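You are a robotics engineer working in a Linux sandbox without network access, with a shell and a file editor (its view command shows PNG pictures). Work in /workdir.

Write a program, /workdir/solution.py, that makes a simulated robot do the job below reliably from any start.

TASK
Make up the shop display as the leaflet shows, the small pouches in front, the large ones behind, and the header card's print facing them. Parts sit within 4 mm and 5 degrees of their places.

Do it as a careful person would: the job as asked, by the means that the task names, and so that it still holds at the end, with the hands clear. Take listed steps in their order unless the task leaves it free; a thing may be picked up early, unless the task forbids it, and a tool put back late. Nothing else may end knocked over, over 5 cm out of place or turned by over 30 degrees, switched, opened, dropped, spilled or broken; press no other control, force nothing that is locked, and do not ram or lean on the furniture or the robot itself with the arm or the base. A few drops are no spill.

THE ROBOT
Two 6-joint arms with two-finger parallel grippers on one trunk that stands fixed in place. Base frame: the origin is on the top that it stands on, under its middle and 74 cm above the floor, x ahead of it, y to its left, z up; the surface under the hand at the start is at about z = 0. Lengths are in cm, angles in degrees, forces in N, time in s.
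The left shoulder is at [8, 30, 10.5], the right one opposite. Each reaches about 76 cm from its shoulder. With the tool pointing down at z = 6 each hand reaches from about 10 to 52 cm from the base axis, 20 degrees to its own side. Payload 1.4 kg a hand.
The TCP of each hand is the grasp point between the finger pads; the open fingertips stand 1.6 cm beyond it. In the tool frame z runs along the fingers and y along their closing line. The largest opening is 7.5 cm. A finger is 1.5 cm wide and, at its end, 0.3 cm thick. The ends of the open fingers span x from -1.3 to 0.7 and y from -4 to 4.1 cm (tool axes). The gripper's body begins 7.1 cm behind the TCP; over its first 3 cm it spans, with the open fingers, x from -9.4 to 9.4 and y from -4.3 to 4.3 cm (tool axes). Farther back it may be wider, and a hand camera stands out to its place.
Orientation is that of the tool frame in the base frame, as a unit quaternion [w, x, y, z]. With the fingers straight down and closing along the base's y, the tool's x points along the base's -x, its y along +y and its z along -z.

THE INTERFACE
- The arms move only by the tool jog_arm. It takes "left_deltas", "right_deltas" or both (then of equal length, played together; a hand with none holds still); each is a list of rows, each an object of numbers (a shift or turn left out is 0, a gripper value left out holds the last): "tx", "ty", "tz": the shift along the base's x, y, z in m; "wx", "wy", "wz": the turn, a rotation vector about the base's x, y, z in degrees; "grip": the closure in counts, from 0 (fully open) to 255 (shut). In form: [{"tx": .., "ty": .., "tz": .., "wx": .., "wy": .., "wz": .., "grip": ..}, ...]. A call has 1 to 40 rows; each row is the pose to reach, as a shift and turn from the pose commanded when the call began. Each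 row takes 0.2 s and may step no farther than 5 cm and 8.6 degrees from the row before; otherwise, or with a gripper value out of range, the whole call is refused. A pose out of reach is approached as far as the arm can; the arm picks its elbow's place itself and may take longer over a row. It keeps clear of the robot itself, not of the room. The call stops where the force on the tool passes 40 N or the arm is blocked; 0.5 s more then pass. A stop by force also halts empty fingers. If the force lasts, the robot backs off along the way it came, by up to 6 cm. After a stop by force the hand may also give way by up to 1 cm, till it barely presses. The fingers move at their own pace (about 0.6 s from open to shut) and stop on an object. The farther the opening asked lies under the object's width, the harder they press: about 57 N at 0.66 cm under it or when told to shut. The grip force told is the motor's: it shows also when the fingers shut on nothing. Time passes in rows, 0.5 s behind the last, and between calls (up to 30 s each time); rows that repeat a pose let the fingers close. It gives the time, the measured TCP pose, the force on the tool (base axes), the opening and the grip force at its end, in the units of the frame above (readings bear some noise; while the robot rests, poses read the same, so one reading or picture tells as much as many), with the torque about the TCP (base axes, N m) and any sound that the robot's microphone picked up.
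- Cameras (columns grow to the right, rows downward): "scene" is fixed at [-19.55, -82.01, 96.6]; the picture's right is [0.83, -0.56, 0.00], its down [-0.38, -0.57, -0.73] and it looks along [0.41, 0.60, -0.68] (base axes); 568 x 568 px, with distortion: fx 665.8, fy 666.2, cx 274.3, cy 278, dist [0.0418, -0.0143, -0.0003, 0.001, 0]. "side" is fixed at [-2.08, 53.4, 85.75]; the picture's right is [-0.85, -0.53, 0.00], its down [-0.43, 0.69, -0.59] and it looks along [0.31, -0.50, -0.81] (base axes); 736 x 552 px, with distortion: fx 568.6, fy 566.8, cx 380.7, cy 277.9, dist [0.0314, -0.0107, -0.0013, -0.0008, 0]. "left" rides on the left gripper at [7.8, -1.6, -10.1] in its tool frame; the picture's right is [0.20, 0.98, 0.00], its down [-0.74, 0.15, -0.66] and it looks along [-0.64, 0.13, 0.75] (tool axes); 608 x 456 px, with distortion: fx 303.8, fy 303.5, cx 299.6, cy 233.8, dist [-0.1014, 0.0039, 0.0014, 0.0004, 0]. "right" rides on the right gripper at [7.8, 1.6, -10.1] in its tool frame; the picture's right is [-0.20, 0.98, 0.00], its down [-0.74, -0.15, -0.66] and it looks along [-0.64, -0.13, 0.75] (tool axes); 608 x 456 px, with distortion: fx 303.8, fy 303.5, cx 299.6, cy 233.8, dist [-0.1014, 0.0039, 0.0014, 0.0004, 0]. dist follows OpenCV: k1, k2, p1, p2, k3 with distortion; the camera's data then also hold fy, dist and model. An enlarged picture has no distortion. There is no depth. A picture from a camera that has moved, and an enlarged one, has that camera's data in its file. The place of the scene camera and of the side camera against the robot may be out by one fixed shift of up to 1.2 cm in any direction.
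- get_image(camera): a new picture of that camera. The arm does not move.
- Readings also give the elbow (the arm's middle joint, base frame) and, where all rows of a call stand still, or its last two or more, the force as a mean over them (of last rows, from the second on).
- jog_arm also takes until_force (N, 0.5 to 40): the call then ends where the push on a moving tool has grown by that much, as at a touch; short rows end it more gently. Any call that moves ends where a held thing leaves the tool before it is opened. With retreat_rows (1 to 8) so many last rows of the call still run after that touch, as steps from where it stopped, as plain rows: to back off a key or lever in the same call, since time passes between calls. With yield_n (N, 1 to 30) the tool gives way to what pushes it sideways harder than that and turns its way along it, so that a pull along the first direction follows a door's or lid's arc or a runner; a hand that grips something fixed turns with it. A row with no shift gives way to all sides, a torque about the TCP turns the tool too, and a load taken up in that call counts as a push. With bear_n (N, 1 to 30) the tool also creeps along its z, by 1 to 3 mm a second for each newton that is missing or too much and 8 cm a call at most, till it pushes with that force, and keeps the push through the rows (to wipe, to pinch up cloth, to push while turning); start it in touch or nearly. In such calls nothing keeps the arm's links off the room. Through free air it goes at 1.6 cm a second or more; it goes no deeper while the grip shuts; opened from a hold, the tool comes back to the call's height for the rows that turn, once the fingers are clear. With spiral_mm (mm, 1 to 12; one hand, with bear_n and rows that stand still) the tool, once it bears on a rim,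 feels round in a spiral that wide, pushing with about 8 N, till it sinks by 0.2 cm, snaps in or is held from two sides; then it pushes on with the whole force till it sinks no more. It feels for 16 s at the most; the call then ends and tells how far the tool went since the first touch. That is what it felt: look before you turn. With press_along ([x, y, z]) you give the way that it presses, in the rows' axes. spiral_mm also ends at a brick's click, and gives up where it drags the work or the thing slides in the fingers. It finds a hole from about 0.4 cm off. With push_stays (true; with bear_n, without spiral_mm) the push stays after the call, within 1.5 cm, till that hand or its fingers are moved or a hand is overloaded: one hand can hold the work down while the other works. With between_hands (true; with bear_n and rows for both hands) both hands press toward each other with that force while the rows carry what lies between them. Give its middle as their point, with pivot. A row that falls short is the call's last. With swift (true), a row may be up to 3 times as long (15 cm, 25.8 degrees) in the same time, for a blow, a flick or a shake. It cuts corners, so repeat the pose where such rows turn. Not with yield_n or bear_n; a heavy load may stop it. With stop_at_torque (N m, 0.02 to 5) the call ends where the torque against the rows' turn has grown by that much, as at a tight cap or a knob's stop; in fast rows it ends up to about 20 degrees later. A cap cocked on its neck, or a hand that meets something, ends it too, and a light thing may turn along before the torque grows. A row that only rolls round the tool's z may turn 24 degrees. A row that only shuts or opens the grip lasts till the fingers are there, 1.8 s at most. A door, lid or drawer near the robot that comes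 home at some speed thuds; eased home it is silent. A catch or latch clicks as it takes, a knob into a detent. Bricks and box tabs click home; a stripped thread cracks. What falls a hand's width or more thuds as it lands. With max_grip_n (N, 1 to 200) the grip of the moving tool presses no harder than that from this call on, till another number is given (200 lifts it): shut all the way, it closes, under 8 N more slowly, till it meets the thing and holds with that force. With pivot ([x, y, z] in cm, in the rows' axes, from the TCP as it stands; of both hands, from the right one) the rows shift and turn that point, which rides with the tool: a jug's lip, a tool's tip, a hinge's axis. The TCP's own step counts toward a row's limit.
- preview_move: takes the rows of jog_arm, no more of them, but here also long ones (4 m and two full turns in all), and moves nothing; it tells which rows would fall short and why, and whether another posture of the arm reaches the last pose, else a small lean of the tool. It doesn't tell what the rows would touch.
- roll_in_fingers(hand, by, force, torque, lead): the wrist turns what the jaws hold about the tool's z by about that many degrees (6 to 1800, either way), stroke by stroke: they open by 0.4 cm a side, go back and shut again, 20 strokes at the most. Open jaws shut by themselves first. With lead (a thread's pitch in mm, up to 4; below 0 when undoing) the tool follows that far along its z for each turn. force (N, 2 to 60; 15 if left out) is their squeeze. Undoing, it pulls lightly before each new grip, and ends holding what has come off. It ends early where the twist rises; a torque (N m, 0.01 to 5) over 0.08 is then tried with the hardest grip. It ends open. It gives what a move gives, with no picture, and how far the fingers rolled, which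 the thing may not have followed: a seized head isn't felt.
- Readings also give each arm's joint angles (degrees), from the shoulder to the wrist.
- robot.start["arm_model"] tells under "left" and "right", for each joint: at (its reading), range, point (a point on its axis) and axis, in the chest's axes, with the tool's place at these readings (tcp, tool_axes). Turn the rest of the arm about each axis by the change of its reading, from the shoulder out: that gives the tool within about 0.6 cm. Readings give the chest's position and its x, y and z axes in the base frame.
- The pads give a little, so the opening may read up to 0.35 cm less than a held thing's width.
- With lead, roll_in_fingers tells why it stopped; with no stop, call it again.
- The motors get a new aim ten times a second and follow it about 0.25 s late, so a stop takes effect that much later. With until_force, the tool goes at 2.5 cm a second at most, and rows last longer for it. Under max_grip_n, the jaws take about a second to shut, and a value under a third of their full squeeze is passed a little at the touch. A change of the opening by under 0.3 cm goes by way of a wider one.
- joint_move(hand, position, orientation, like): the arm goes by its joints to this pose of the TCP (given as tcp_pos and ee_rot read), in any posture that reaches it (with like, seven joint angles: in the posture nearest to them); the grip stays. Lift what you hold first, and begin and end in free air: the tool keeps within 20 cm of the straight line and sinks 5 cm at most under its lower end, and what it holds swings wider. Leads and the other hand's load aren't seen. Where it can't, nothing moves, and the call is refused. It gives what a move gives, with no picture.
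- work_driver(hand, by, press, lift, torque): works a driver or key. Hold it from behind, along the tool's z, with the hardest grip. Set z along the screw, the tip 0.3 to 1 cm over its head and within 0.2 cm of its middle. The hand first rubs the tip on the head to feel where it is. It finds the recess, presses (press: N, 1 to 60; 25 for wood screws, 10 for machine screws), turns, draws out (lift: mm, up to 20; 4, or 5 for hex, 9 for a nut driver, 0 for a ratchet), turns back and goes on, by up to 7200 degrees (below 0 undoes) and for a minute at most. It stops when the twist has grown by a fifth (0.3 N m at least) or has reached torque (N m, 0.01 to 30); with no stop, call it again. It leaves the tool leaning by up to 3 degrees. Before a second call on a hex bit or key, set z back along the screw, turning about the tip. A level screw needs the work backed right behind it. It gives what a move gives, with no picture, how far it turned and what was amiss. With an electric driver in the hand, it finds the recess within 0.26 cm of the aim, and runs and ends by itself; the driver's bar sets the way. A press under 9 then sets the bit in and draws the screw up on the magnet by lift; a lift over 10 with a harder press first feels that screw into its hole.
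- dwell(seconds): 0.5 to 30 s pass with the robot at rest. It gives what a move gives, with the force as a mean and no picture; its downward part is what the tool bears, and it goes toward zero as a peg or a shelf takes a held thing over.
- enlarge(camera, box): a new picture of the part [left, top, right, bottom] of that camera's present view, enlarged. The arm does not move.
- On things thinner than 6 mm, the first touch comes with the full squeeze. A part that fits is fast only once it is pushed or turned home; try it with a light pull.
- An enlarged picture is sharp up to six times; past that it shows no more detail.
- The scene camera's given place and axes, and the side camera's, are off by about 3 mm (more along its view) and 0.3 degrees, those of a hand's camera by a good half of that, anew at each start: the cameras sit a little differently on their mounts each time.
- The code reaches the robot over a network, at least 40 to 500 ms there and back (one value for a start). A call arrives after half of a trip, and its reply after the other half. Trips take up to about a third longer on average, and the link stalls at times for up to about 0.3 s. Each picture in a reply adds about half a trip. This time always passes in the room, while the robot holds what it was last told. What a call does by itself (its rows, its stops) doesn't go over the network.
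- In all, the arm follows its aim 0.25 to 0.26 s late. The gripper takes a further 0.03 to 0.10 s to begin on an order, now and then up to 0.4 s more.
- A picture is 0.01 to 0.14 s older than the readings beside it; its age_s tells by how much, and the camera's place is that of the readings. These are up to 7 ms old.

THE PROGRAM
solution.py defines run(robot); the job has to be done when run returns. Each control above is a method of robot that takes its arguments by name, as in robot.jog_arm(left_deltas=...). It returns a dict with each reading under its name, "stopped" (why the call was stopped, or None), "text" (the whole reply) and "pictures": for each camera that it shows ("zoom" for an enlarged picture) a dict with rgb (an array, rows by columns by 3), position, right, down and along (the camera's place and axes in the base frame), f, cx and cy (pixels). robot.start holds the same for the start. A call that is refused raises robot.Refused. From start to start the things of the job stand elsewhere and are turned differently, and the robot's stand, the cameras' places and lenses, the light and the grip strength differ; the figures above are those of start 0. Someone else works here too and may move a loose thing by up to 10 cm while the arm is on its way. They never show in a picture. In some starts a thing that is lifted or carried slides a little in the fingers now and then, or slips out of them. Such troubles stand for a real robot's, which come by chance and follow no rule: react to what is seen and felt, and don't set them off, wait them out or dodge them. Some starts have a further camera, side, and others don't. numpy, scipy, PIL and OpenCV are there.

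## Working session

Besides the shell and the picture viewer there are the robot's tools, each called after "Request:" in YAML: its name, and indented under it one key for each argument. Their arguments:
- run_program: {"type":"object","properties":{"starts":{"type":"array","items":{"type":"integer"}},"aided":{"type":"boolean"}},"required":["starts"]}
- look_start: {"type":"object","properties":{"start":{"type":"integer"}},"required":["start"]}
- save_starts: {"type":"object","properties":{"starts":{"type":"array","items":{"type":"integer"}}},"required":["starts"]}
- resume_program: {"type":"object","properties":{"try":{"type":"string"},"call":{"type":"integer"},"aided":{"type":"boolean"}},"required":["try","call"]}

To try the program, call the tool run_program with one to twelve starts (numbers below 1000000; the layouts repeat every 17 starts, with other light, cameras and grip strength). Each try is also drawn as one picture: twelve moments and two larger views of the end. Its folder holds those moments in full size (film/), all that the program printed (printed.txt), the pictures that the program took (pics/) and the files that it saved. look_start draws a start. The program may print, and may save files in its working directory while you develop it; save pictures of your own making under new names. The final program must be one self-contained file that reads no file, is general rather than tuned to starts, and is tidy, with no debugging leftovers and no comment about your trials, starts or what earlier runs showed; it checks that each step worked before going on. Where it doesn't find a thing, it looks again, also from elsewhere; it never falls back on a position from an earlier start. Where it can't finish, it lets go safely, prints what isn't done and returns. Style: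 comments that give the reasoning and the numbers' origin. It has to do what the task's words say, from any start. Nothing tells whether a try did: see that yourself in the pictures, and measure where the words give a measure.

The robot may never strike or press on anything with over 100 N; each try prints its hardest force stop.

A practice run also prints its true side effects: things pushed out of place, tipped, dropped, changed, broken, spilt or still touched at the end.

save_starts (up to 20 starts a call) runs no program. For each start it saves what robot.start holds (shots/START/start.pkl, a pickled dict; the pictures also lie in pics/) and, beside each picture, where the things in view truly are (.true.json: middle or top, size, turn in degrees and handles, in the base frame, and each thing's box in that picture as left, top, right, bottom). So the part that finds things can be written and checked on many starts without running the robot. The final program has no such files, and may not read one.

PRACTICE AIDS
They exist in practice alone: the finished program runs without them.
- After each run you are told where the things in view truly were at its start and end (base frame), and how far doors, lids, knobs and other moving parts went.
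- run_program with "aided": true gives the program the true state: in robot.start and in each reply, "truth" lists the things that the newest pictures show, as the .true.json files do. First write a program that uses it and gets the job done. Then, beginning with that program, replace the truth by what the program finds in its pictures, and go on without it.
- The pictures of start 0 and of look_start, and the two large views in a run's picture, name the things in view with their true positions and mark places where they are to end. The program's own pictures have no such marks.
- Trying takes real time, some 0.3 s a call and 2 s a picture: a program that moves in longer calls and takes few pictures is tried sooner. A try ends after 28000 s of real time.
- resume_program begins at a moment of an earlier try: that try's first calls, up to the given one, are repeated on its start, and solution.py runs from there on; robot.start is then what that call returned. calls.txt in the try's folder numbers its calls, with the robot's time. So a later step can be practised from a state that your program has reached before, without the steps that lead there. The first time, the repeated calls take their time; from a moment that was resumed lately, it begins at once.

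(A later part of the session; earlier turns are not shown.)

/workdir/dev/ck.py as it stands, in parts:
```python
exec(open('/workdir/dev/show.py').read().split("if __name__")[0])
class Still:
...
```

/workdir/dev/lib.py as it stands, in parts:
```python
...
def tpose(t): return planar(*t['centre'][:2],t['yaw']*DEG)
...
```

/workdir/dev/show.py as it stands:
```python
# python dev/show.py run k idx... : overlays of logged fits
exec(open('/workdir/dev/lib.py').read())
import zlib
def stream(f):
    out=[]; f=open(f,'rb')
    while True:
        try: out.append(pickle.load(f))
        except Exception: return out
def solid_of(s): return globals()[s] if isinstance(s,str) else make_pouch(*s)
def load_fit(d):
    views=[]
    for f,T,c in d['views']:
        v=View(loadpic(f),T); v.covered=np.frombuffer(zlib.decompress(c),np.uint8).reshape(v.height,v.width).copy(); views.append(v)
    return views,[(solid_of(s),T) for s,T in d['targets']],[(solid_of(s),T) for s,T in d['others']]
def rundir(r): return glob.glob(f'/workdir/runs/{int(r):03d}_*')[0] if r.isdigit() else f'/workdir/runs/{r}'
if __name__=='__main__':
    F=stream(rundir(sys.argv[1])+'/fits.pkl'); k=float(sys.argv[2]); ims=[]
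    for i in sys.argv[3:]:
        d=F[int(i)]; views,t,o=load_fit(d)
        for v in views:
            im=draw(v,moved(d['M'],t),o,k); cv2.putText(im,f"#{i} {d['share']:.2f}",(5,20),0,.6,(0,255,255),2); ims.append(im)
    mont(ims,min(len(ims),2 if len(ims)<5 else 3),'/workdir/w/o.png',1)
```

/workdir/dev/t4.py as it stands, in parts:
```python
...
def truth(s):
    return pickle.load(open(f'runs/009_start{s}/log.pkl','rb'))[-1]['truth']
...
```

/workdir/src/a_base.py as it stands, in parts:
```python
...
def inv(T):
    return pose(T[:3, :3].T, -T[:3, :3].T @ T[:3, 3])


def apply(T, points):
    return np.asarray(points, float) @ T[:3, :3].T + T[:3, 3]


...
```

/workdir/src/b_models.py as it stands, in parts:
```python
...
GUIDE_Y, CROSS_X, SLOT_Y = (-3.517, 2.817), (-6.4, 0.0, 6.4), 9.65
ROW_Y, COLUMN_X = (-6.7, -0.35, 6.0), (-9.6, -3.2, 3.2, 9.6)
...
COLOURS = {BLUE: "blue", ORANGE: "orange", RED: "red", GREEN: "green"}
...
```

```bash
cd /workdir && cat > dev/score.py <<'E'
# placement errors from the logged truth (aided runs)
exec(open('/workdir/dev/show.py').read().split("if __name__")[0])
def score(r):
    S=stream(rundir(r)+'/truth.pkl'); last={}
    n,tr=S[-1]; print(n,len(tr),tr[0] if len(sys.argv)>2 else '')
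    tray=[t for t in tr if t['name']=='display tray'][0]; T=tpose(tray); out=[]
    for t in tr:
        p=apply(inv(T),t['centre']); w=t['name'].split()
        if abs(p[0])>14 or abs(p[1])>11 or t is tray: continue
        if w[-1]=='pouch': g=(COLUMN_X[list(COLOURS.values()).index(w[1])],ROW_Y[['small','medium','large'].index(w[0])],.6+t['size'][2]/2)
        elif w[0]=='short': g=(min(CROSS_X,key=lambda x:abs(x-p[0])),ROW_Y[1],2.5)
        elif w[0]=='long': g=(0,min(GUIDE_Y,key=lambda x:abs(x-p[1])),2.5)
        else: g=(0,SLOT_Y,8.85)
        d=(p-g)*10; out.append(f"{w[0][:2]}{w[1][0]}({d[0]:.0f},{d[1]:.0f},{d[2]:.0f}{'' if not t['tilt'] else ' t%d'%t['tilt']})")
    print(r,' '.join(out))
for r in sys.argv[1:]: score(r)
E
python dev/score.py 14; python - <<'E'
exec(open('/workdir/dev/show.py').read().split("if __name__")[0])
S=stream(rundir('14')+'/truth.pkl'); print(len(S),[ (n,len(t)) for n,t in S[:30]]); print([t['name'] for t in S[-1][1]]); print(S[-1][1][-1])
E
grep " 255 " runs/014_start0/spy.txt | cut -c1-150
```

```text
492 16 
14 shd(-1,1,0) shd(-1,1,0) shd(-1,1,0 t1) lod(-1,-0,0) lod(-2,1,0) smb(-3,1,0) smo(-0,1,0) smr(1,-0,0) smg(-1,-1,0) meb(-0,0,0) meo(-1,2,0) mer(-1,1,0) meg(-1,1,0) lab(0,2,0)
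331 [(0, 16), (163, 16), (164, 16), (165, 16), (166, 16), (167, 16), (168, 16), (169, 16), (170, 16), (171, 16), (172, 16), (173, 16), (174, 16), (175, 16), (176, 16), (177, 16), (178, 16), (179, 16), (180, 16), (181, 16), (182, 16), (183, 16), (184, 16), (185, 16), (186, 16), (187, 16), (188, 16), (189, 16), (190, 16), (191, 16)]
['display tray', 'short divider', 'short divider', 'short divider', 'long divider', 'long divider', 'header card', 'small blue pouch', 'small orange pouch', 'small red pouch', 'small green pouch', 'medium blue pouch', 'medium orange pouch', 'medium red pouch', 'medium green pouch', 'large blue pouch']
{'name': 'large blue pouch', 'centre': [24.4, 8.2, 6.0], 'size': [4.4, 4.4, 10.8], 'yaw': -63.0, 'tilt': 0, 'foot_top_z': [0.6, 11.4]}
170 t=257.1 jog_arm left rows=3 255 tcp=[22.37, 30.51, 4.32] F=[1.1, -0.8, 2.0] M=[0.12, -0.03, 0.07] op=0.21 gf=56.9 stop=None real=1.7 ["left joints
217 t=317.6 jog_arm left rows=3 255 tcp=[25.8, 32.31, 4.18] F=[1.4, -0.7, 0.8] M=[-0.04, 0.09, 0.04] op=0.24 gf=56.7 stop=None real=1.2 ["left joints 
260 t=375.6 jog_arm right rows=3 255 tcp=[20.51, -37.09, 5.49] F=[0.4, -0.4, 1.9] M=[-0.08, 0.04, -0.02] op=4.24 gf=57.1 stop=None real=1.4 ["right jo
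281 t=403.9 jog_arm right rows=3 255 tcp=[31.25, -25.8, 5.65] F=[-1.8, 0.2, 0.6] M=[-0.07, -0.05, -0.02] op=4.25 gf=56.9 stop=None real=1.7 ["right jo
307 t=443.6 jog_arm right rows=3 255 tcp=[12.79, -13.62, 5.59] F=[1.1, 1.1, 0.7] M=[-0.06, 0.04, 0.02] op=4.22 gf=56.4 stop=None real=1.5 ["right join
331 t=477.4 jog_arm right rows=3 255 tcp=[20.65, -16.62, 5.63] F=[0.3, -0.4, 0.7] M=[-0.04, -0.03, -0.03] op=4.23 gf=56.6 stop=None real=1.2 ["right j
355 t=512.9 jog_arm right rows=3 255 tcp=[31.35, -37.27, 7.04] F=[0.4, 0.8, 0.1] M=[-0.01, 0.05, -0.04] op=4.25 gf=57.0 stop=None real=2.0 ["right joi
377 t=543.6 jog_arm right rows=3 255 tcp=[32.58, -18.39, 7.27] F=[-0.9, 0.4, -0.8] M=[-0.01, -0.03, -0.04] op=4.21 gf=56.7 stop=None real=1.7 ["right 
399 t=577.3 jog_arm right rows=3 255 tcp=[43.87, -36.33, 7.38] F=[-0.4, -0.8, 0.5] M=[0.0, 0.03, -0.01] op=4.24 gf=57.6 stop=None real=1.2 ["right joi
425 t=612.9 jog_arm right rows=3 255 tcp=[40.59, -17.54, 7.31] F=[0.2, -0.8, 0.3] M=[0.0, 0.03, 0.01] op=4.24 gf=56.7 stop=None real=1.5 ["right joint
454 t=652.8 jog_arm right rows=3 255 tcp=[38.7, -25.49, 9.27] F=[1.2, 0.1, 1.5] M=[0.02, 0.08, 0.02] op=4.25 gf=56.9 stop=None real=1.3 ["right joints
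478 t=689.8 jog_arm right rows=3 255 tcp=[60.04, -30.98, 9.65] F=[1.5, -0.3, -0.3] M=[0.02, -0.02, 0.03] op=4.26 gf=57.0 stop=None real=1.6 ["right jo
```

Request:
run_program:
  starts: [1,2,4,5,6,8]
  aided: true

```text
start 1: the program ran to its end; ended at 971 s after 601 calls; force stops 0; side effects: none; picture: runs/017_start1/film.png
truly, at the start (base frame, cm): display tray middle [30.4, 11.6, 2.2], turned 92.0 degrees; short divider middle [19.3, 39.7, 2.7], turned -88.0 degrees; short divider middle [22.9, 39.8, 2.7], turned -88.0 degrees; short divider middle [26.5, 40.0, 2.7], turned -88.0 degrees; long divider middle [30.1, 40.1, 2.7], turned -88.0 degrees; long divider middle [33.7, 40.2, 2.7], turned -88.0 degrees; header card middle [37.8, 40.3, 9.0], turned -88.0 degrees; small blue pouch middle [22.2, -24.4, 3.6], turned -96.0 degrees; small orange pouch middle [32.7, -16.4, 3.6], turned -79.0 degrees; small red pouch middle [21.3, -8.2, 3.6], turned -129.0 degrees; small green pouch middle [25.2, -16.8, 3.6], turned -53.0 degrees; medium blue pouch middle [32.0, -27.1, 4.5], turned -91.0 degrees; medium orange pouch middle [32.5, -7.1, 4.5], turned -61.0 degrees; medium red pouch middle [38.7, -23.6, 4.5], turned -69.0 degrees; medium green pouch middle [40.6, -6.6, 4.5], turned -69.0 degrees; large blue pouch middle [40.3, -15.6, 5.4], turned -84.0 degrees
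truly, at the end (base frame, cm): display tray middle [30.4, 11.6, 2.2], turned 92.0 degrees; short divider middle [30.9, 5.3, 2.5], turned -178.0 degrees; short divider middle [30.6, 11.7, 2.5], turned -178.0 degrees; short divider middle [30.4, 18.1, 2.5], turned 2.0 degrees; long divider middle [33.9, 11.8, 2.5], turned 92.0 degrees; long divider middle [27.5, 11.6, 2.5], turned 92.0 degrees; header card middle [20.5, 11.1, 8.9], turned 92.0 degrees; small blue pouch middle [37.4, 2.5, 4.2], turned -49.0 degrees; small orange pouch middle [37.1, 8.7, 4.2], turned -32.0 degrees; small red pouch middle [36.9, 15.1, 4.2], turned 69.0 degrees; small green pouch middle [36.6, 21.5, 4.2], turned -35.0 degrees; medium blue pouch middle [31.0, 2.2, 5.1], turned -179.0 degrees; medium orange pouch middle [30.8, 8.5, 5.1], turned -14.0 degrees; medium red pouch middle [30.6, 15.1, 5.1], turned -53.0 degrees; medium green pouch middle [30.2, 21.4, 5.1], turned -36.0 degrees; large blue pouch middle [24.9, 1.6, 6.0], turned -52.0 degrees
calls 601 pics 120 t=971 real=1341

start 2: the program ran to its end; ended at 797 s after 519 calls; force stops 0; side effects: none; picture: runs/017_start2/film.png
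truly, at the start (base frame, cm): display tray middle [31.9, 12.6, 2.2], turned -96.0 degrees; short divider middle [27.2, 42.2, 2.7], turned -73.0 degrees; short divider middle [30.6, 43.2, 2.7], turned -73.0 degrees; short divider middle [34.1, 44.3, 2.7], turned -73.0 degrees; long divider middle [37.5, 45.4, 2.7], turned -73.0 degrees; long divider middle [40.9, 46.5, 2.7], turned -73.0 degrees; header card middle [44.7, 47.7, 9.1], turned -73.0 degrees; small blue pouch middle [13.3, -18.9, 3.6], turned -78.0 degrees; small orange pouch middle [31.8, -20.7, 3.6], turned -51.0 degrees; small red pouch middle [15.9, 0.8, 3.6], turned -103.0 degrees; small green pouch middle [24.5, -14.9, 3.6], turned -79.0 degrees; medium blue pouch middle [32.3, -28.7, 4.5], turned -91.0 degrees; medium orange pouch middle [31.8, -7.3, 4.5], turned -59.0 degrees; medium red pouch middle [39.5, -27.0, 4.5], turned -74.0 degrees; medium green pouch middle [39.1, -5.7, 4.5], turned -90.0 degrees; large blue pouch middle [41.0, -17.2, 5.4], turned -90.0 degrees
truly, at the end (base frame, cm): display tray middle [31.9, 12.6, 2.2], turned -96.0 degrees; short divider middle [32.2, 19.0, 2.5], turned -6.0 degrees; short divider middle [31.5, 12.6, 2.5], turned -6.0 degrees; short divider middle [30.8, 6.2, 2.5], turned -6.0 degrees; long divider middle [28.3, 12.9, 2.5], turned 84.0 degrees; long divider middle [34.7, 12.2, 2.5], turned -96.0 degrees; header card middle [44.8, 47.8, 9.0], turned -72.0 degrees; small blue pouch middle [26.3, 22.7, 4.2], turned -9.0 degrees; small orange pouch middle [25.7, 16.2, 4.2], turned -11.0 degrees; small red pouch middle [24.9, 10.1, 4.2], turned -128.0 degrees; small green pouch middle [24.4, 3.8, 4.2], turned -40.0 degrees; medium blue pouch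 middle [32.5, 22.2, 5.1], turned -37.0 degrees; medium orange pouch middle [31.8, 15.8, 5.1], turned -95.0 degrees; medium red pouch middle [31.2, 9.3, 5.1], turned -21.0 degrees; medium green pouch middle [30.6, 2.9, 5.1], turned 69.0 degrees; large blue pouch middle [38.8, 21.5, 6.0], turned 69.0 degrees
solution.py:486: RuntimeWarning: invalid value encountered in cast
  count = np.minimum(length / gap + (np.arange(len(lines)) * 0.618) % 1, 300).astype(int)
EXC ValueError('repeats may not contain negative values.')
calls 519 pics 106 t=797 real=1077

start 4: the program ran to its end; ended at 617 s after 346 calls; force stops 0; side effects: none; picture: runs/017_start4/film.png
truly, at the start (base frame, cm): display tray middle [28.6, 23.7, 2.2], turned 179.0 degrees; short divider middle [15.6, 58.4, 2.7], turned -115.0 degrees; short divider middle [18.8, 56.9, 2.7], turned -115.0 degrees; short divider middle [22.1, 55.4, 2.7], turned -115.0 degrees; long divider middle [25.4, 53.9, 2.7], turned -115.0 degrees; long divider middle [28.6, 52.4, 2.7], turned -115.0 degrees; header card middle [32.2, 50.8, 9.1], turned -115.0 degrees; small blue pouch middle [14.3, -14.0, 3.6], turned -56.0 degrees; small orange pouch middle [31.4, -7.7, 3.6], turned -80.0 degrees; small red pouch middle [16.4, 8.5, 3.6], turned -123.0 degrees; small green pouch middle [17.4, -3.6, 3.6], turned -106.0 degrees; medium blue pouch middle [31.4, -15.1, 4.5], turned -99.0 degrees; medium orange pouch middle [31.6, 0.9, 4.5], turned 81.0 degrees; medium red pouch middle [48.0, -15.1, 4.5], turned -62.0 degrees; medium green pouch middle [31.7, 7.6, 4.5], turned -85.0 degrees; large blue pouch middle [40.7, -6.1, 5.4], turned -85.0 degrees
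truly, at the end (base frame, cm): display tray middle [28.6, 23.7, 2.2], turned 179.0 degrees; short divider middle [35.1, 24.0, 2.5], turned -91.0 degrees; short divider middle [28.7, 24.1, 2.5], turned -92.0 degrees; short divider middle [22.3, 24.2, 2.5], turned -92.0 degrees; long divider middle [28.8, 27.3, 2.5], turned 179.0 degrees; long divider middle [28.6, 20.9, 2.5], turned 179.0 degrees; header card middle [32.5, 50.6, 9.0], turned -115.0 degrees; small blue pouch middle [38.4, 30.2, 4.2], turned 153.0 degrees; small orange pouch middle [31.9, 30.4, 4.2], turned -66.0 degrees; small red pouch middle [25.7, 30.4, 4.2], turned -20.0 degrees; small green pouch middle [19.1, 30.7, 4.2], turned 74.0 degrees; medium blue pouch middle [31.4, -15.1, 4.5], turned -99.0 degrees; medium orange pouch middle [31.6, 0.9, 4.5], turned 81.0 degrees; medium red pouch middle [48.0, -15.1, 4.5], turned -62.0 degrees; medium green pouch middle [31.7, 7.6, 4.5], turned -85.0 degrees; large blue pouch middle [40.7, -6.1, 5.4], turned -85.0 degrees
EXC Trouble("out of the left arm's reach")
calls 346 pics 90 t=617 real=906

start 5: the program ran to its end; ended at 174 s after 84 calls; force stops 0; side effects: cd long0 is still touched; picture: runs/017_start5/film.png
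truly, at the start (base frame, cm): display tray middle [33.9, 7.4, 2.2], turned -87.0 degrees; short divider middle [18.0, 37.1, 2.7], turned -74.0 degrees; short divider middle [21.4, 38.1, 2.7], turned -74.0 degrees; short divider middle [24.9, 39.2, 2.7], turned -74.0 degrees; long divider middle [28.4, 40.2, 2.7], turned -74.0 degrees; long divider middle [31.8, 41.2, 2.7], turned -74.0 degrees; header card middle [35.8, 42.4, 9.0], turned -74.0 degrees; small blue pouch middle [24.4, -30.3, 3.6], turned -97.0 degrees; small orange pouch middle [32.1, -22.4, 3.6], turned -81.0 degrees; small red pouch middle [11.1, -3.0, 3.6], turned -140.0 degrees; small green pouch middle [23.7, -11.0, 3.6], turned -90.0 degrees; medium blue pouch middle [32.6, -31.9, 4.5], turned -72.0 degrees; medium orange pouch middle [31.7, -13.7, 4.5], turned -77.0 degrees; medium red pouch middle [43.6, -30.9, 4.5], turned -111.0 degrees; medium green pouch middle [41.2, -11.6, 4.5], turned -61.0 degrees; large blue pouch middle [38.7, -22.2, 5.4], turned -87.0 degrees
truly, at the end (base frame, cm): display tray middle [33.9, 7.4, 2.2], turned -87.0 degrees; short divider middle [17.9, 37.1, 2.7], turned -73.0 degrees; short divider middle [21.4, 38.1, 2.7], turned -73.0 degrees; short divider middle [24.8, 39.1, 2.7], turned -73.0 degrees; long divider middle [29.8, 7.5, 6.3], turned 93.0 degrees; long divider middle [31.7, 41.2, 2.7], turned -73.0 degrees; header card middle [35.8, 42.4, 9.0], turned -73.0 degrees; small blue pouch middle [24.4, -30.3, 3.6], turned -97.0 degrees; small orange pouch middle [32.1, -22.4, 3.6], turned -81.0 degrees; small red pouch middle [11.1, -3.0, 3.6], turned -140.0 degrees; small green pouch middle [23.7, -11.0, 3.6], turned -90.0 degrees; medium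 blue pouch middle [32.6, -31.9, 4.5], turned -72.0 degrees; medium orange pouch middle [31.7, -13.7, 4.5], turned -77.0 degrees; medium red pouch middle [43.6, -30.9, 4.5], turned -111.0 degrees; medium green pouch middle [41.2, -11.6, 4.5], turned -61.0 degrees; large blue pouch middle [38.7, -22.2, 5.4], turned -87.0 degrees
EXC Trouble("the long divider 1 isn't seen in the fingers")
calls 84 pics 29 t=173 real=294

start 6: the program ran to its end; ended at 940 s after 561 calls; force stops 0; side effects: none; picture: runs/017_start6/film.png
truly, at the start (base frame, cm): display tray middle [30.3, 2.8, 2.2], turned -94.0 degrees; short divider middle [19.1, 29.7, 2.7], turned -81.0 degrees; short divider middle [22.6, 30.2, 2.7], turned -81.0 degrees; short divider middle [26.2, 30.8, 2.7], turned -81.0 degrees; long divider middle [29.7, 31.3, 2.7], turned -81.0 degrees; long divider middle [33.3, 31.8, 2.7], turned -81.0 degrees; header card middle [37.2, 32.4, 9.1], turned -81.0 degrees; small blue pouch middle [18.8, -36.1, 3.6], turned -69.0 degrees; small orange pouch middle [33.0, -27.6, 3.6], turned -70.0 degrees; small red pouch middle [14.1, -10.5, 3.6], turned -137.0 degrees; small green pouch middle [18.7, -29.1, 3.6], turned -89.0 degrees; medium blue pouch middle [32.0, -34.4, 4.5], turned -83.0 degrees; medium orange pouch middle [31.9, -18.9, 4.5], turned -74.0 degrees; medium red pouch middle [41.2, -32.1, 4.5], turned -86.0 degrees; medium green pouch middle [39.7, -16.2, 4.5], turned -32.0 degrees; large blue pouch middle [40.2, -24.8, 5.4], turned -84.0 degrees
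truly, at the end (base frame, cm): display tray middle [30.3, 2.8, 2.2], turned -94.0 degrees; short divider middle [30.4, 9.2, 2.5], turned -5.0 degrees; short divider middle [29.9, 2.8, 2.5], turned -4.0 degrees; short divider middle [29.4, -3.6, 2.5], turned -5.0 degrees; long divider middle [26.7, 3.1, 2.5], turned 86.0 degrees; long divider middle [33.1, 2.5, 2.5], turned 86.0 degrees; header card middle [39.8, 2.2, 8.9], turned -94.0 degrees; small blue pouch middle [24.5, 12.9, 4.2], turned 31.0 degrees; small orange pouch middle [23.9, 6.6, 4.2], turned -60.0 degrees; small red pouch middle [23.3, 0.1, 4.2], turned 143.0 degrees; small green pouch middle [23.0, -6.1, 4.2], turned 147.0 degrees; medium blue pouch middle [30.6, 12.3, 5.1], turned -42.0 degrees; medium orange pouch middle [30.3, 6.0, 5.1], turned -19.0 degrees; medium red pouch middle [29.6, -0.3, 5.1], turned -31.0 degrees; medium green pouch middle [29.3, -6.7, 5.1], turned 83.0 degrees; large blue pouch middle [37.1, 11.9, 6.0], turned -59.0 degrees
calls 561 pics 118 t=940 real=1289

start 8: the program ran to its end; ended at 445 s after 317 calls; force stops 1, the hardest at 46 N; side effects: none; picture: runs/017_start8/film.png
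truly, at the start (base frame, cm): display tray middle [32.5, 0.8, 2.2], turned -91.0 degrees; short divider middle [19.8, 29.6, 2.7], turned -73.0 degrees; short divider middle [23.3, 30.6, 2.7], turned -73.0 degrees; short divider middle [26.7, 31.7, 2.7], turned -73.0 degrees; long divider middle [30.1, 32.8, 2.7], turned -73.0 degrees; long divider middle [33.6, 33.8, 2.7], turned -73.0 degrees; header card middle [37.4, 35.0, 9.1], turned -73.0 degrees; small blue pouch middle [16.1, -23.7, 3.6], turned -95.0 degrees; small orange pouch middle [34.1, -29.4, 3.6], turned -54.0 degrees; small red pouch middle [23.6, -18.0, 3.6], turned -110.0 degrees; small green pouch middle [24.3, -28.6, 3.6], turned -33.0 degrees; medium blue pouch middle [31.1, -38.6, 4.5], turned -98.0 degrees; medium orange pouch middle [31.3, -18.3, 4.5], turned -88.0 degrees; medium red pouch middle [38.6, -37.8, 4.5], turned -69.0 degrees; medium green pouch middle [39.6, -17.0, 4.5], turned -80.0 degrees; large blue pouch middle [41.5, -25.7, 5.4], turned -71.0 degrees
truly, at the end (base frame, cm): display tray middle [32.5, 0.8, 2.2], turned -91.0 degrees; short divider middle [32.2, 7.2, 2.5], turned -2.0 degrees; short divider middle [32.1, 0.8, 2.5], turned -1.0 degrees; short divider middle [32.0, -5.6, 2.5], turned -1.0 degrees; long divider middle [28.9, 0.9, 2.5], turned -91.0 degrees; long divider middle [35.3, 0.8, 2.5], turned -91.0 degrees; header card middle [37.6, 35.1, 9.0], turned -73.0 degrees; small blue pouch middle [16.3, -25.9, 3.6], turned -89.0 degrees; small orange pouch middle [34.1, -29.4, 3.6], turned -54.0 degrees; small red pouch middle [23.6, -18.0, 3.6], turned -110.0 degrees; small green pouch middle [24.3, -28.6, 3.6], turned -33.0 degrees; medium blue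 pouch middle [31.1, -38.6, 4.5], turned -99.0 degrees; medium orange pouch middle [31.3, -18.3, 4.5], turned -88.0 degrees; medium red pouch middle [38.6, -37.8, 4.5], turned -69.0 degrees; medium green pouch middle [39.6, -17.0, 4.5], turned -80.0 degrees; large blue pouch middle [41.5, -25.7, 5.4], turned -71.0 degrees
EXC Trouble('the right arm was stopped: stopped in row 3 (right hand): the force on the tool passed its limit at 46 N (the readings are from after the stop); the commanded pose is now the measured one')
calls 317 pics 84 t=445 real=742
```

```bash
cd /workdir; awk 'NR%5==1' w/mem.txt; for d in runs/017*; do echo == $d; stat -c '%w' $d/start.pkl | cut -c12-19; grep "TRUTH\|!!\|STOPPED\|REFUSED\|END" $d/log.txt | cut -c1-200 | head -20; done; python dev/score.py $(ls runs | grep ^017)
```

```text
22:11:25 362 0.20 1
22:13:55 1099 2.28 25
22:16:26 1083 0.98 25
22:18:56 982 0.48 21
22:21:26 956 0.31 21
22:23:56 957 0.40 21
22:26:26 843 0.14 17
22:28:57 726 0.14 13
22:31:27 583 0.17 9
22:33:57 534 0.27 9
== runs/017_start1
22:12:42
[297 t=464 r=765] ** TRUTH small blue pouch [37.4, 2.5, 4.7] -> [37.4, 2.5, 4.2] yaw -49.0 -49.0 tilt 0 0
[434 t=694 r=1001] ** TRUTH medium red pouch [30.6, 15.1, 5.5] -> [30.6, 15.1, 5.1] yaw -53.0 -53.0 tilt 0 0
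[562 t=920 r=1258] ** TRUTH header card [37.9, 40.3, 9.0] -> [37.1, 40.2, 9.1] yaw -88.0 -88.0 tilt 5 2
[601 t=971 r=1341] END
== runs/017_start2
22:12:11
[519 t=797 r=1077] END
== runs/017_start4
22:12:07
[346 t=617 r=906] !! fetch Trouble("out of the left arm's reach")
[346 t=617 r=906] END
== runs/017_start5
22:12:15
[84 t=173 r=294] !! insert Trouble("the long divider 1 isn't seen in the fingers")
[84 t=173 r=294] END
== runs/017_start6
22:12:47
[523 t=888 r=1195] ** TRUTH header card [37.4, 32.4, 9.0] -> [36.6, 32.3, 9.1] yaw -82.0 -82.0 tilt 5 2
[561 t=940 r=1289] END
== runs/017_start8
22:12:12
[306 t=427 r=727] ** TRUTH small blue pouch [19.5, -15.1, 5.8] -> [15.8, -26.5, 7.1] yaw -139.0 -89.0 tilt 6 8
[307 t=429 r=728] ** TRUTH small blue pouch [15.8, -26.5, 7.1] -> [16.3, -25.9, 3.6] yaw -89.0 -89.0 tilt 8 0
[316 t=444 r=741] STOPPED stopped in row 3 (right hand): the force on the tool passed its limit at 46 N (the readings are from after the stop); the commanded pose is now the measured one
[317 t=445 r=742] !! fetch Trouble('the right arm was stopped: stopped in row 3 (right hand): the force on the tool passed its limit at 46 N (the readings are from after the stop); the commanded pose 
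[317 t=445 r=742] END
601 16 {'name': 'display tray', 'centre': [30.4, 11.6, 2.2], 'size': [26.8, 20.9, 4.4], 'yaw': 92.0, 'tilt': 0, 'foot_top_z': [0.0, 4.4]}
017_start1 shd(1,1,0 t1) shd(1,1,0) shd(1,1,0) lod(1,0,0) lod(1,1,0) hec(-2,3,1 t2) smb(3,0,0) smo(1,1,0) smr(1,1,0) smg(1,2,0) meb(2,1,0) meo(1,1,0) mer(3,0,0) meg(2,2,0) lab(-2,-2,0)
519 16 {'name': 'display tray', 'centre': [31.9, 12.6, 2.2], 'size': [26.8, 20.9, 4.4], 'yaw': -96.0, 'tilt': 0, 'foot_top_z': [0.0, 4.4]}
017_start2 shd(0,-0,0) shd(0,-0,0) shd(1,-1,0) lod(1,-1,0) lod(1,0,0) smb(1,1,0) smo(3,2,0) smr(0,-0,0) smg(-1,2,0) meb(-0,-1,0) meo(0,-1,0) mer(2,-0,0) meg(2,1,0) lab(0,-1,0)
346 16 {'name': 'display tray', 'centre': [28.6, 23.7, 2.2], 'size': [26.8, 20.9, 4.4], 'yaw': 179.0, 'tilt': 0, 'foot_top_z': [0.0, 4.4]}
017_start4 shd(-1,-1,0) shd(-1,-1,0) shd(-1,-0,0) lod(-1,-1,0) lod(-0,-0,0) smb(-1,0,0) smo(0,-1,0) smr(-2,1,0) smg(0,-1,0)
84 16 {'name': 'display tray', 'centre': [33.9, 7.4, 2.2], 'size': [26.8, 20.9, 4.4], 'yaw': -87.0, 'tilt': 0, 'foot_top_z': [0.0, 4.4]}
017_start5 lod(-3,-6,38 t1)
561 16 {'name': 'display tray', 'centre': [30.3, 2.8, 2.2], 'size': [26.8, 20.9, 4.4], 'yaw': -94.0, 'tilt': 0, 'foot_top_z': [0.0, 4.4]}
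017_start6 shd(0,0,0) shd(0,-0,0) shd(0,-1,0) lod(-0,-1,0) lod(1,-0,0) hec(-1,-1,1 t1) smb(-1,2,0) smo(-1,1,0) smr(-0,-1,0) smg(-2,0,0) meb(1,-0,0) meo(0,1,0) mer(-1,-1,0) meg(-1,0,0) lab(0,1,0)
317 16 {'name': 'display tray', 'centre': [32.5, 0.8, 2.2], 'size': [26.8, 20.9, 4.4], 'yaw': -91.0, 'tilt': 0, 'foot_top_z': [0.0, 4.4]}
017_start8 shd(0,-1,0 t2) shd(0,-0,0 t2) shd(0,-0,0) lod(-0,-1,0) lod(-0,-0,0)
```

```bash
cd /workdir && cat > dev/tr.py <<'E'
# python dev/tr.py run from to [name words]: calls with the truth of a thing
exec(open('/workdir/dev/show.py').read().split("if __name__")[0])
d=rundir(sys.argv[1]); S=dict(stream(d+'/truth.pkl')); a,b=int(sys.argv[2]),int(sys.argv[3]); i=int(sys.argv[4])
for l in open(d+'/spy.txt'):
    n=int(l.split()[0])
    if a<=n<=b:
        t=S.get(n,[None]*16)[i]; extra=l[l.index('real='):].split(' ',1)[-1] if 'jog' in l else ''
        extra=[x for x in eval(extra) if 'joints allow' not in x] if extra else ''
        print(l[:l.index('real=')].replace('jog_arm','').replace('stop=None','').replace(', ',',')[:150],t and (t['centre'],t['yaw'],t['tilt']),extra or '')
E
sed -n '/MOVE small blue/,$p' runs/017_start8/log.txt | cut -c1-170 | head -24; python dev/tr.py 017_start8 295 317 7
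```

```text
[277 t=386 r=684] === MOVE small blue pouch
[277 t=386 r=684] > make_room small blue pouch Plan(2.3 right grip=[0.  0.  5.2] -10 + [105.   0.] [45.  0.] None)
[279 t=394 r=690] > fetch small blue pouch Plan(2.3 right grip=[0.  0.  5.2] -10 + [105.   0.] [45.  0.] None)
[282 t=398 r=695]    fit#141 sight<fetch<g (7.2, 4) views=1 share=0.94 n=51 x=[-0.03 -0.14  0.   -0.06 -0.01  0.  ] sd=[0.08 0.09 0.23 0.67 0.72 0.  ] 0.1s
[282 t=398 r=695]    fit#142 sight<fetch<g (9.0, 4) views=1 share=0.36 n=20 x=[-0.15 -0.62 -0.03  0.04 -0.01  0.  ] sd=[0.14 0.14 0.3  0.77 0.78 0.  ] 0.1s
[282 t=398 r=695]    fit#143 sight<fetch<g (10.8, 4) views=1 share=0.28 n=15 x=[ 0.25 -0.04 -0.02  0.    0.05  0.  ] sd=[0.14 0.14 0.27 0.69 0.78 0.  ] 0.1s
[284 t=401 r=697]    settle 1 [ 0.04 -0.01 -0.07  0.06 -0.   -0.07] F [-0.8, 0.0, 0.8]
[287 t=404 r=700]    settle 2 [ 0.03  0.07  1.86 -0.13 -0.01  1.87] F [-0.9, 0.9, 1.5]
[290 t=409 r=704] > bring small blue pouch Plan(2.3 right grip=[0.  0.  5.2] -10 + [105.   0.] [45.  0.] None)
[293 t=413 r=709] > stand small blue pouch Plan(2.3 right grip=[0.  0.  5.2] -10 + [105.   0.] [45.  0.] None)
[294 t=413 r=711]    fit#144 follow_up<views_of_tray<remeasure TRAY views=1 share=0.89 n=124 x=[-0.02 -0.36 -0.07 -0.04  0.04  0.1 ] sd=[0.17 0.12 0.16 0.42 0.45 0.49] 0.
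[294 t=413 r=711]    fit#145 measure<remeasure<stand (7.2, 4) views=1 share=0.64 n=23 x=[-0.3  -0.29 -0.19 -0.47  0.35 -0.06] sd=[0.16 0.13 0.45 1.46 0.93 0.62] 0.1s
[299 t=419 r=717]    settle 4 [ -6.67 -25.52   3.06] F [1.7, 0.8, 0.0]
[304 t=426 r=724]    settle 4 [ -6.38 -25.84   3.15] F [1.0, -0.7, -1.0]
[305 t=427 r=725] > let_go small blue pouch tray
[306 t=427 r=727] ** TRUTH small blue pouch [19.5, -15.1, 5.8] -> [15.8, -26.5, 7.1] yaw -139.0 -89.0 tilt 6 8
[307 t=429 r=728] ** TRUTH small blue pouch [15.8, -26.5, 7.1] -> [16.3, -25.9, 3.6] yaw -89.0 -89.0 tilt 8 0
[308 t=431 r=729] CHECKPOINT 308
[308 t=431 r=729] === MOVE small orange pouch
[308 t=431 r=729] > make_room small orange pouch Plan(1.3 right grip=[0.  0.  5.2] 0 + [270.   0.] [45.  0.] None)
[308 t=431 r=729] > fetch small orange pouch Plan(1.3 right grip=[0.  0.  5.2] 0 + [270.   0.] [45.  0.] None)
[312 t=439 r=736]    fit#146 sight<fetch<g (7.2, 5) views=1 share=0.94 n=45 x=[-0.34 -0.08 -0.   -0.06  0.    0.  ] sd=[0.11 0.08 0.24 0.72 0.68 0.  ] 0.0s
[312 t=439 r=736]    fit#147 sight<fetch<g (9.0, 5) views=1 share=0.41 n=21 x=[-1.02 -0.21 -0.09  0.   -0.12 -0.  ] sd=[0.16 0.14 0.28 0.79 0.77 0.  ] 0.0s
[312 t=439 r=736]    fit#148 sight<fetch<g (10.8, 5) views=1 share=0.41 n=20 x=[-0.32 -0.11 -0.01  0.1   0.05 -0.  ] sd=[0.13 0.1  0.28 0.66 0.63 0.  ] 0.0s
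295 t=414.3  right rows=1  tcp=[18.26,-15.92,13.86] F=[0.2,2.1,1.4] M=[0.0,0.06,-0.02] op=4.22 gf=57.0   ([18.7, -15.8, 10.3], -137.0, 5) ['head pan, tilt: [3.6, 55.3]']
296 t=415.5  right rows=3  tcp=[19.51,-15.69,13.63] F=[-1.4,1.3,0.6] M=[-0.05,0.0,-0.05] op=4.22 gf=57.2   ([20.0, -15.5, 10.2], -139.0, 6) ['head pan, tilt: [3.6, 55.3]']
297 t=416.7  right rows=3  tcp=[18.63,-14.97,13.65] F=[0.2,0.5,-0.1] M=[-0.02,0.01,0.04] op=4.22 gf=57.0   ([19.2, -14.8, 10.1], -138.0, 6) ['head pan, tilt: [3.6, 55.3]']
298 t=417.9  right rows=3  tcp=[19.5,-15.57,13.61] F=[-2.3,-2.6,-3.0] M=[0.04,-0.04,0.01] op=4.22 gf=57.0   ([20.0, -15.3, 10.1], -139.0, 6) ['head pan, tilt: [3.6, 55.3]']
299 t=419.1  right rows=3  tcp=[18.74,-14.94,13.59] F=[1.7,0.8,0.0] M=[-0.01,-0.05,0.0] op=4.22 gf=56.7   ([19.3, -14.8, 10.1], -138.0, 6) ['head pan, tilt: [3.6, 55.3]']
300 t=420.8  right rows=5  tcp=[18.52,-15.06,9.74] F=[1.0,1.1,0.6] M=[-0.03,0.0,0.0] op=4.22 gf=56.5   ([19.0, -14.9, 6.2], -138.0, 6) ['head pan, tilt: [3.6, 55.3]']
301 t=422.0  right rows=3  tcp=[19.34,-15.48,9.62] F=[-0.4,-0.9,0.5] M=[0.0,0.03,-0.02] op=4.22 gf=56.2   ([19.8, -15.3, 6.1], -139.0, 6) ['head pan, tilt: [3.6, 55.3]']
302 t=423.2  right rows=3  tcp=[18.81,-15.08,9.6] F=[1.4,0.5,-0.6] M=[0.01,0.0,0.03] op=4.22 gf=56.5   ([19.4, -14.9, 6.1], -138.0, 6) ['head pan, tilt: [3.6, 55.3]']
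303 t=424.4  right rows=3  tcp=[19.15,-15.35,9.6] F=[-0.5,1.3,-0.1] M=[0.01,0.02,-0.02] op=4.22 gf=56.9   ([19.6, -15.1, 6.1], -138.0, 6) ['head pan, tilt: [3.6, 55.3]']
304 t=425.6  right rows=3  tcp=[19.02,-15.26,9.63] F=[1.0,-0.7,-1.0] M=[0.02,0.0,0.02] op=4.22 gf=56.7   ([19.6, -15.1, 6.1], -139.0, 6) ['head pan, tilt: [3.6, 55.3]']
305 t=426.6  right rows=2  tcp=[18.94,-15.21,9.3] F=[1.8,1.5,1.0] M=[-0.04,0.02,0.03] op=4.22 gf=56.5   ([19.5, -15.1, 5.8], -139.0, 6) ['head pan, tilt: [3.6, 55.3]']
306 t=428.6  right rows=14  tcp=[15.29,-26.92,10.61] F=[1.8,-0.4,0.1] M=[0.05,-0.02,0.0] op=4.22 gf=57.0   ([15.8, -26.5, 7.1], -89.0, 8) ["right hand out of reach, approached as far as the arm can: row 7 (row 7: the arm would meet the robot's body; short by 1.3 cm and 5.0 degrees)", 'head pan, tilt: [3.6, 55.3]']
307 t=430.0  right rows=3 58 tcp=[15.52,-26.75,10.71] F=[1.1,-0.4,0.9] M=[-0.03,0.22,-0.03] op=5.77 gf=0.1   ([16.3, -25.9, 3.6], -89.0, 0) ['head pan, tilt: [3.6, 55.3]']
308 t=431.3  right rows=4  tcp=[15.55,-27.22,13.66] F=[-1.9,0.4,-1.7] M=[-0.02,-0.03,-0.07] op=5.78 gf=0.1   ([16.3, -25.9, 3.6], -89.0, 0) ['right hand out of reach, approached as far as the arm can: row 3 (row 3: joint 4 at its end (1 is at the shoulder); short by 0.4 cm and 0.0 degrees)', 'head pan, tilt: [3.6, 55.3]']
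309 t=432.9  right rows=3 24 tcp=[15.53,-27.18,13.65] F=[0.9,-0.3,-0.9] M=[-0.01,-0.03,0.01] op=6.79 gf=0.0   ([16.3, -25.9, 3.6], -89.0, 0) ['head pan, tilt: [3.6, 55.3]']
310 t=433.8  right rows=22  tcp=[15.58,-27.24,13.7] F=[-0.8,1.2,0.8] M=[-0.01,0.0,-0.03] op=6.79 gf=0.1   ([16.3, -25.9, 3.6], -89.0, 0) ['right hand out of reach, approached as far as the arm can: row 1 (row 1: joint 4 at its end (1 is at the shoulder); short by 1.4 cm and 7.0 degrees)', 'head pan, tilt: [3.6, 55.3]']
311 t=438.7  right rows=21  tcp=[30.61,-33.47,10.44] F=[4.1,0.0,1.9] M=[0.04,0.03,0.05] op=6.79 gf=0.0   ([16.3, -25.9, 3.6], -89.0, 0) ['head pan, tilt: [3.6, 55.3]']
312 get_image {'camera': 'right'}  ([16.3, -25.9, 3.6], -89.0, 0) 
313 t=440.9  right rows=6  tcp=[30.4,-33.58,8.93] F=[2.0,1.3,29.7] M=[-1.15,0.02,0.08] op=6.74 gf=0.0   ([16.3, -25.9, 3.6], -89.0, 0) ['head pan, tilt: [3.6, 55.3]']
314 t=442.1  right rows=3  tcp=[30.47,-33.46,8.78] F=[0.2,0.1,26.2] M=[-1.05,0.03,-0.01] op=6.75 gf=0.0   ([16.3, -25.9, 3.6], -89.0, 0) ['head pan, tilt: [3.6, 55.3]']
315 t=443.3  right rows=3  tcp=[30.47,-33.46,8.78] F=[0.1,0.4,26.0] M=[-1.02,0.03,-0.02] op=6.75 gf=0.1   ([16.3, -25.9, 3.6], -89.0, 0) ['head pan, tilt: [3.6, 55.3]']
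316 t=444.5  right rows=3  tcp=[29.88,-33.48,9.28] F=[-1.0,0.6,1.6] M=[-0.01,0.1,0.04] op=6.82 gf=0.1 stop=stopped in row 3 (right hand): the force on ([16.3, -25.9, 3.6], -89.0, 0) ['head pan, tilt: [3.6, 55.3]', 'stops so far: 1, the hardest at 46 N', 'stopped in row 3 (right hand): the force on the tool passed its limit at 46 N (the readings are from after the stop); the commanded pose is now the measured one']
317 t=445.4 joint_move right rows=0  tcp=[29.93,-33.49,9.28] F=[1.1,-0.5,-0.3] M=[0.01,-0.01,-0.03] op=6.82 gf=0.1   ([16.3, -25.9, 3.6], -89.0, 0) 
```

```bash
cd /workdir && sed -n '/MOVE long divider 1/,/Traceback/p' runs/017_start5/log.txt | grep -v register | cut -c1-190 ; python dev/tr.py 017_start5 42 84 4 | grep -v "get_image\|enlarge"
```

```text
[37 t=109 r=171] === MOVE long divider 1
[37 t=109 r=172] > make_room long divider 1 Plan(1.4 left grip=[-9.5  0.   3.2] -8 - [0. 0.] [180.   0.] None)
[38 t=115 r=177] > fetch long divider 1 Plan(1.4 left grip=[-9.5  0.   3.2] -8 - [0. 0.] [180.   0.] None)
[42 t=124 r=187]    fit#56 follow_up<sight<fetch RACK views=1 share=0.89 n=769 x=[-0.21  0.17  0.06  0.41  0.22 -0.29] sd=[0.02 0.03 0.03 0.19 0.13 0.13] 0.3s
[42 t=124 r=187]    fit#57 sight<fetch<g LONG views=1 share=0.91 n=83 x=[ 0.   -0.01 -0.    0.   -0.    0.01] sd=[0.05 0.13 0.05 0.18 0.52 0.16] 0.1s
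[43 t=126 r=189]    settle 0 [0.12 0.   0.09 0.1  0.01 0.1 ] F [1.2, 0.7, 2.5]
[45 t=128 r=191]    settle 1 [-0.03 -0.07 -0.08 -0.02 -0.07 -0.08] F [0.3, 0.3, 1.1]
[48 t=133 r=200] > bring long divider 1 Plan(1.4 left grip=[-9.5  0.   3.2] -8 - [0. 0.] [180.   0.] None)
[51 t=142 r=216] > insert long divider 1 Plan(1.4 left grip=[-9.5  0.   3.2] -8 - [0. 0.] [180.   0.] None)
[52 t=142 r=218]    fit#58 follow_up<views_of_tray<insert TRAY views=1 share=0.96 n=579 x=[-0.08 -0.05  0.1  -0.23 -0.06 -0.07] sd=[0.04 0.04 0.04 0.27 0.3  0.25] 0.2s
[55 t=142 r=227]    fit#62 measure<insert<g LONG views=4 share=0.62 n=176 x=[ 0.04 -0.1   0.07  0.62 -0.13 -0.  ] sd=[0.06 0.07 0.07 0.37 0.57 0.26] 0.3s
[60 t=151 r=238]    settle 4 [-0.05  0.04  0.17 -0.11  0.03  0.07] F [-1.5, 0.2, -1.2]
[61 t=151 r=240]    fit#63 follow_up<views_of_tray<insert TRAY views=1 share=0.91 n=539 x=[ 0.06  0.05  0.09 -0.18 -0.05  0.07] sd=[0.04 0.05 0.04 0.29 0.3  0.26] 0.2s
[64 t=151 r=249]    fit#67 measure<insert<g LONG views=4 share=0.56 n=145 x=[ 0.58  0.19 -0.08 -0.33 -0.68  0.39] sd=[0.05 0.09 0.11 0.51 0.64 0.29] 0.3s
[69 t=159 r=260]    settle 4 [-0.04  0.02  0.1  -0.04  0.02  0.13] F [0.0, 1.0, -1.0]
[72 t=163 r=265]    settle 2 [ 0.03  0.14  0.16 -0.04  0.14  0.26] F [-0.4, -0.4, 0.7]
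[74 t=165 r=269]    settle 1 [-0.01  0.    0.01  0.02  0.01  0.1 ] F [0.8, -2.0, 2.9]
[77 t=169 r=275]    settle 2 [-0.03  0.15  1.04 -0.06  0.15  0.79] F [0.0, 0.5, 10.0]
[79 t=172 r=280]    settle 1 [ 0.02  0.38  3.27 -0.07  0.37  2.82] F [-2.0, 4.0, 17.3]
[80 t=173 r=283]    settle 0 [-0.02  0.33  3.86 -0.06  0.32  3.26] F [0.3, -1.2, 22.6]
[81 t=173 r=285]    fit#68 follow_up<views_of_tray<insert TRAY views=1 share=0.84 n=463 x=[-0.08 -0.1  -0.15 -0.14  0.12  0.04] sd=[0.04 0.05 0.05 0.28 0.29 0.26] 0.2s
[84 t=173 r=294]    fit#72 measure<insert<g LONG views=4 share=0.44 n=118 x=[ 0.06 -0.09 -0.21  1.4  -0.22  0.31] sd=[0.05 0.18 0.11 0.52 0.57 0.31] 0.3s
[84 t=173 r=294] !! insert Trouble("the long divider 1 isn't seen in the fingers")
[84 t=173 r=294] Traceback (most recent call last):
43 t=125.6  left rows=4  tcp=[25.48,48.85,6.88] F=[1.2,0.7,2.5] M=[-0.07,0.06,0.03] op=2.25 gf=0.0   ([28.4, 40.2, 2.7], -74.0, 0) 
44 t=126.8  left rows=3  tcp=[25.54,48.86,4.18] F=[-1.6,-1.0,0.7] M=[-0.08,0.01,0.02] op=2.25 gf=0.0   ([28.4, 40.2, 2.7], -74.0, 0) 
45 t=128.1  left rows=3  tcp=[25.32,48.77,3.97] F=[0.3,0.3,1.1] M=[-0.03,0.01,-0.03] op=2.25 gf=0.1   ([28.4, 40.2, 2.7], -74.0, 0) 
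46 t=129.5  left rows=3 255 tcp=[25.33,48.87,3.91] F=[0.1,0.5,0.4] M=[0.01,-0.04,0.05] op=0.23 gf=54.4   ([28.3, 40.2, 2.7], -74.0, 1) 
47 t=131.2  left rows=4  tcp=[25.29,48.74,6.1] F=[0.4,0.2,-1.7] M=[0.02,-0.06,-0.02] op=0.23 gf=55.5   ([28.1, 40.1, 4.9], -74.0, 1) 
48 t=132.6  left rows=4  tcp=[25.35,48.77,9.66] F=[-0.8,-1.8,-3.6] M=[0.05,-0.06,-0.01] op=0.23 gf=55.1   ([28.2, 40.2, 8.5], -74.0, 1) 
49 t=137.9  left rows=22  tcp=[42.59,13.38,24.96] F=[1.8,-1.2,2.9] M=[-0.08,0.1,0.06] op=0.23 gf=54.7   ([34.7, 15.5, 19.8], 164.0, 26) 
50 t=141.2  left rows=13  tcp=[31.51,-2.15,10.92] F=[-5.3,7.7,-4.8] M=[0.01,-0.13,0.07] op=0.23 gf=55.0   ([30.6, 7.2, 9.5], 93.0, 1) 
51 t=142.4  left rows=3  tcp=[31.36,-2.18,8.74] F=[0.9,-2.7,0.7] M=[0.05,0.02,0.01] op=0.23 gf=55.1   ([30.6, 7.2, 7.3], 93.0, 1) 
56 t=146.0  left rows=3  tcp=[31.21,-2.3,9.03] F=[4.2,-6.0,3.5] M=[0.09,-0.01,0.04] op=0.23 gf=55.2   ([30.2, 6.9, 7.2], 93.0, 2) 
57 t=147.3  left rows=3  tcp=[31.3,-2.15,9.24] F=[0.1,-2.3,-0.1] M=[0.0,-0.05,0.02] op=0.23 gf=55.3   ([30.4, 7.0, 7.4], 92.0, 2) 
58 t=148.5  left rows=3  tcp=[31.24,-2.15,9.35] F=[0.5,-1.3,-0.9] M=[-0.02,-0.04,0.0] op=0.23 gf=54.8   ([30.4, 7.1, 7.5], 92.0, 2) 
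59 t=149.8  left rows=3  tcp=[31.14,-2.28,9.39] F=[1.0,-1.3,1.1] M=[0.01,0.0,-0.03] op=0.23 gf=55.1   ([30.3, 7.0, 7.5], 93.0, 2) 
60 t=151.0  left rows=3  tcp=[31.14,-2.18,9.48] F=[-1.5,0.2,-1.2] M=[-0.02,0.0,0.02] op=0.23 gf=54.7   ([30.3, 7.1, 7.6], 93.0, 2) 
65 t=154.5  left rows=2  tcp=[30.75,-2.39,9.5] F=[0.2,0.5,-0.5] M=[-0.03,0.01,0.0] op=0.23 gf=54.9   ([29.9, 6.9, 7.6], 93.0, 2) 
66 t=155.7  left rows=3  tcp=[30.61,-2.36,8.85] F=[6.3,-7.2,2.2] M=[0.02,0.03,-0.05] op=0.23 gf=55.2   ([29.8, 7.0, 7.0], 93.0, 2) 
67 t=156.9  left rows=3  tcp=[30.57,-2.29,8.82] F=[-0.5,0.9,-0.7] M=[-0.03,0.0,-0.02] op=0.23 gf=55.0   ([29.7, 7.0, 7.1], 93.0, 2) 
68 t=158.2  left rows=3  tcp=[30.66,-2.35,9.14] F=[-0.5,0.2,-0.4] M=[-0.05,-0.04,0.0] op=0.23 gf=54.9   ([29.8, 7.0, 7.3], 93.0, 2) 
69 t=159.4  left rows=3  tcp=[30.66,-2.35,9.15] F=[0.0,1.0,-1.0] M=[0.0,-0.03,0.03] op=0.23 gf=54.8   ([29.8, 7.0, 7.3], 93.0, 2) 
70 t=160.5  left rows=2  tcp=[30.66,-2.29,8.42] F=[2.0,-1.6,1.8] M=[0.22,0.03,-0.02] op=0.23 gf=54.7   ([29.8, 7.0, 6.6], 93.0, 2) 
71 t=161.7  left rows=3  tcp=[30.64,-2.27,8.37] F=[0.4,0.3,1.5] M=[0.12,0.04,-0.01] op=0.23 gf=55.1   ([29.8, 7.1, 6.6], 93.0, 2) 
72 t=162.9  left rows=3  tcp=[30.71,-2.25,8.37] F=[-0.4,-0.4,0.7] M=[0.25,0.02,-0.01] op=0.23 gf=55.2   ([29.8, 7.1, 6.6], 93.0, 2) 
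73 t=163.7  left rows=1  tcp=[30.54,-2.03,8.22] F=[6.3,-10.4,5.5] M=[0.73,0.07,-0.04] op=0.23 gf=54.7   ([29.7, 7.3, 6.5], 92.0, 1) 
74 t=165.0  left rows=3  tcp=[30.65,-1.98,8.21] F=[0.8,-2.0,2.9] M=[0.35,0.05,0.0] op=0.23 gf=55.1   ([29.7, 7.3, 6.5], 92.0, 1) 
75 t=166.2  left rows=3  tcp=[30.67,-1.84,7.78] F=[-2.9,4.5,3.5] M=[-0.15,0.0,0.0] op=0.23 gf=54.8   ([29.9, 7.5, 6.4], 93.0, 1) 
76 t=167.5  left rows=3  tcp=[30.64,-1.93,7.77] F=[-1.4,3.4,7.4] M=[-0.13,0.09,-0.03] op=0.23 gf=54.8   ([29.8, 7.5, 6.4], 93.0, 1) 
77 t=168.7  left rows=3  tcp=[30.62,-1.94,7.75] F=[0.0,0.5,10.0] M=[-0.23,0.07,-0.04] op=0.23 gf=54.8   ([29.8, 7.5, 6.4], 93.0, 1) 
78 t=170.4  left rows=5  tcp=[30.54,-1.96,7.66] F=[1.1,-2.1,20.1] M=[0.3,0.18,-0.02] op=0.23 gf=55.0   ([29.8, 7.5, 6.3], 93.0, 1) 
79 t=171.6  left rows=3  tcp=[30.61,-1.91,7.64] F=[-2.0,4.0,17.3] M=[0.23,0.1,0.01] op=0.23 gf=55.2   ([29.8, 7.5, 6.3], 93.0, 1) 
80 t=172.6  left rows=2  tcp=[30.57,-1.94,7.61] F=[0.3,-1.2,22.6] M=[0.34,0.18,0.02] op=0.23 gf=54.5   ([29.8, 7.5, 6.3], 93.0, 1) 
```

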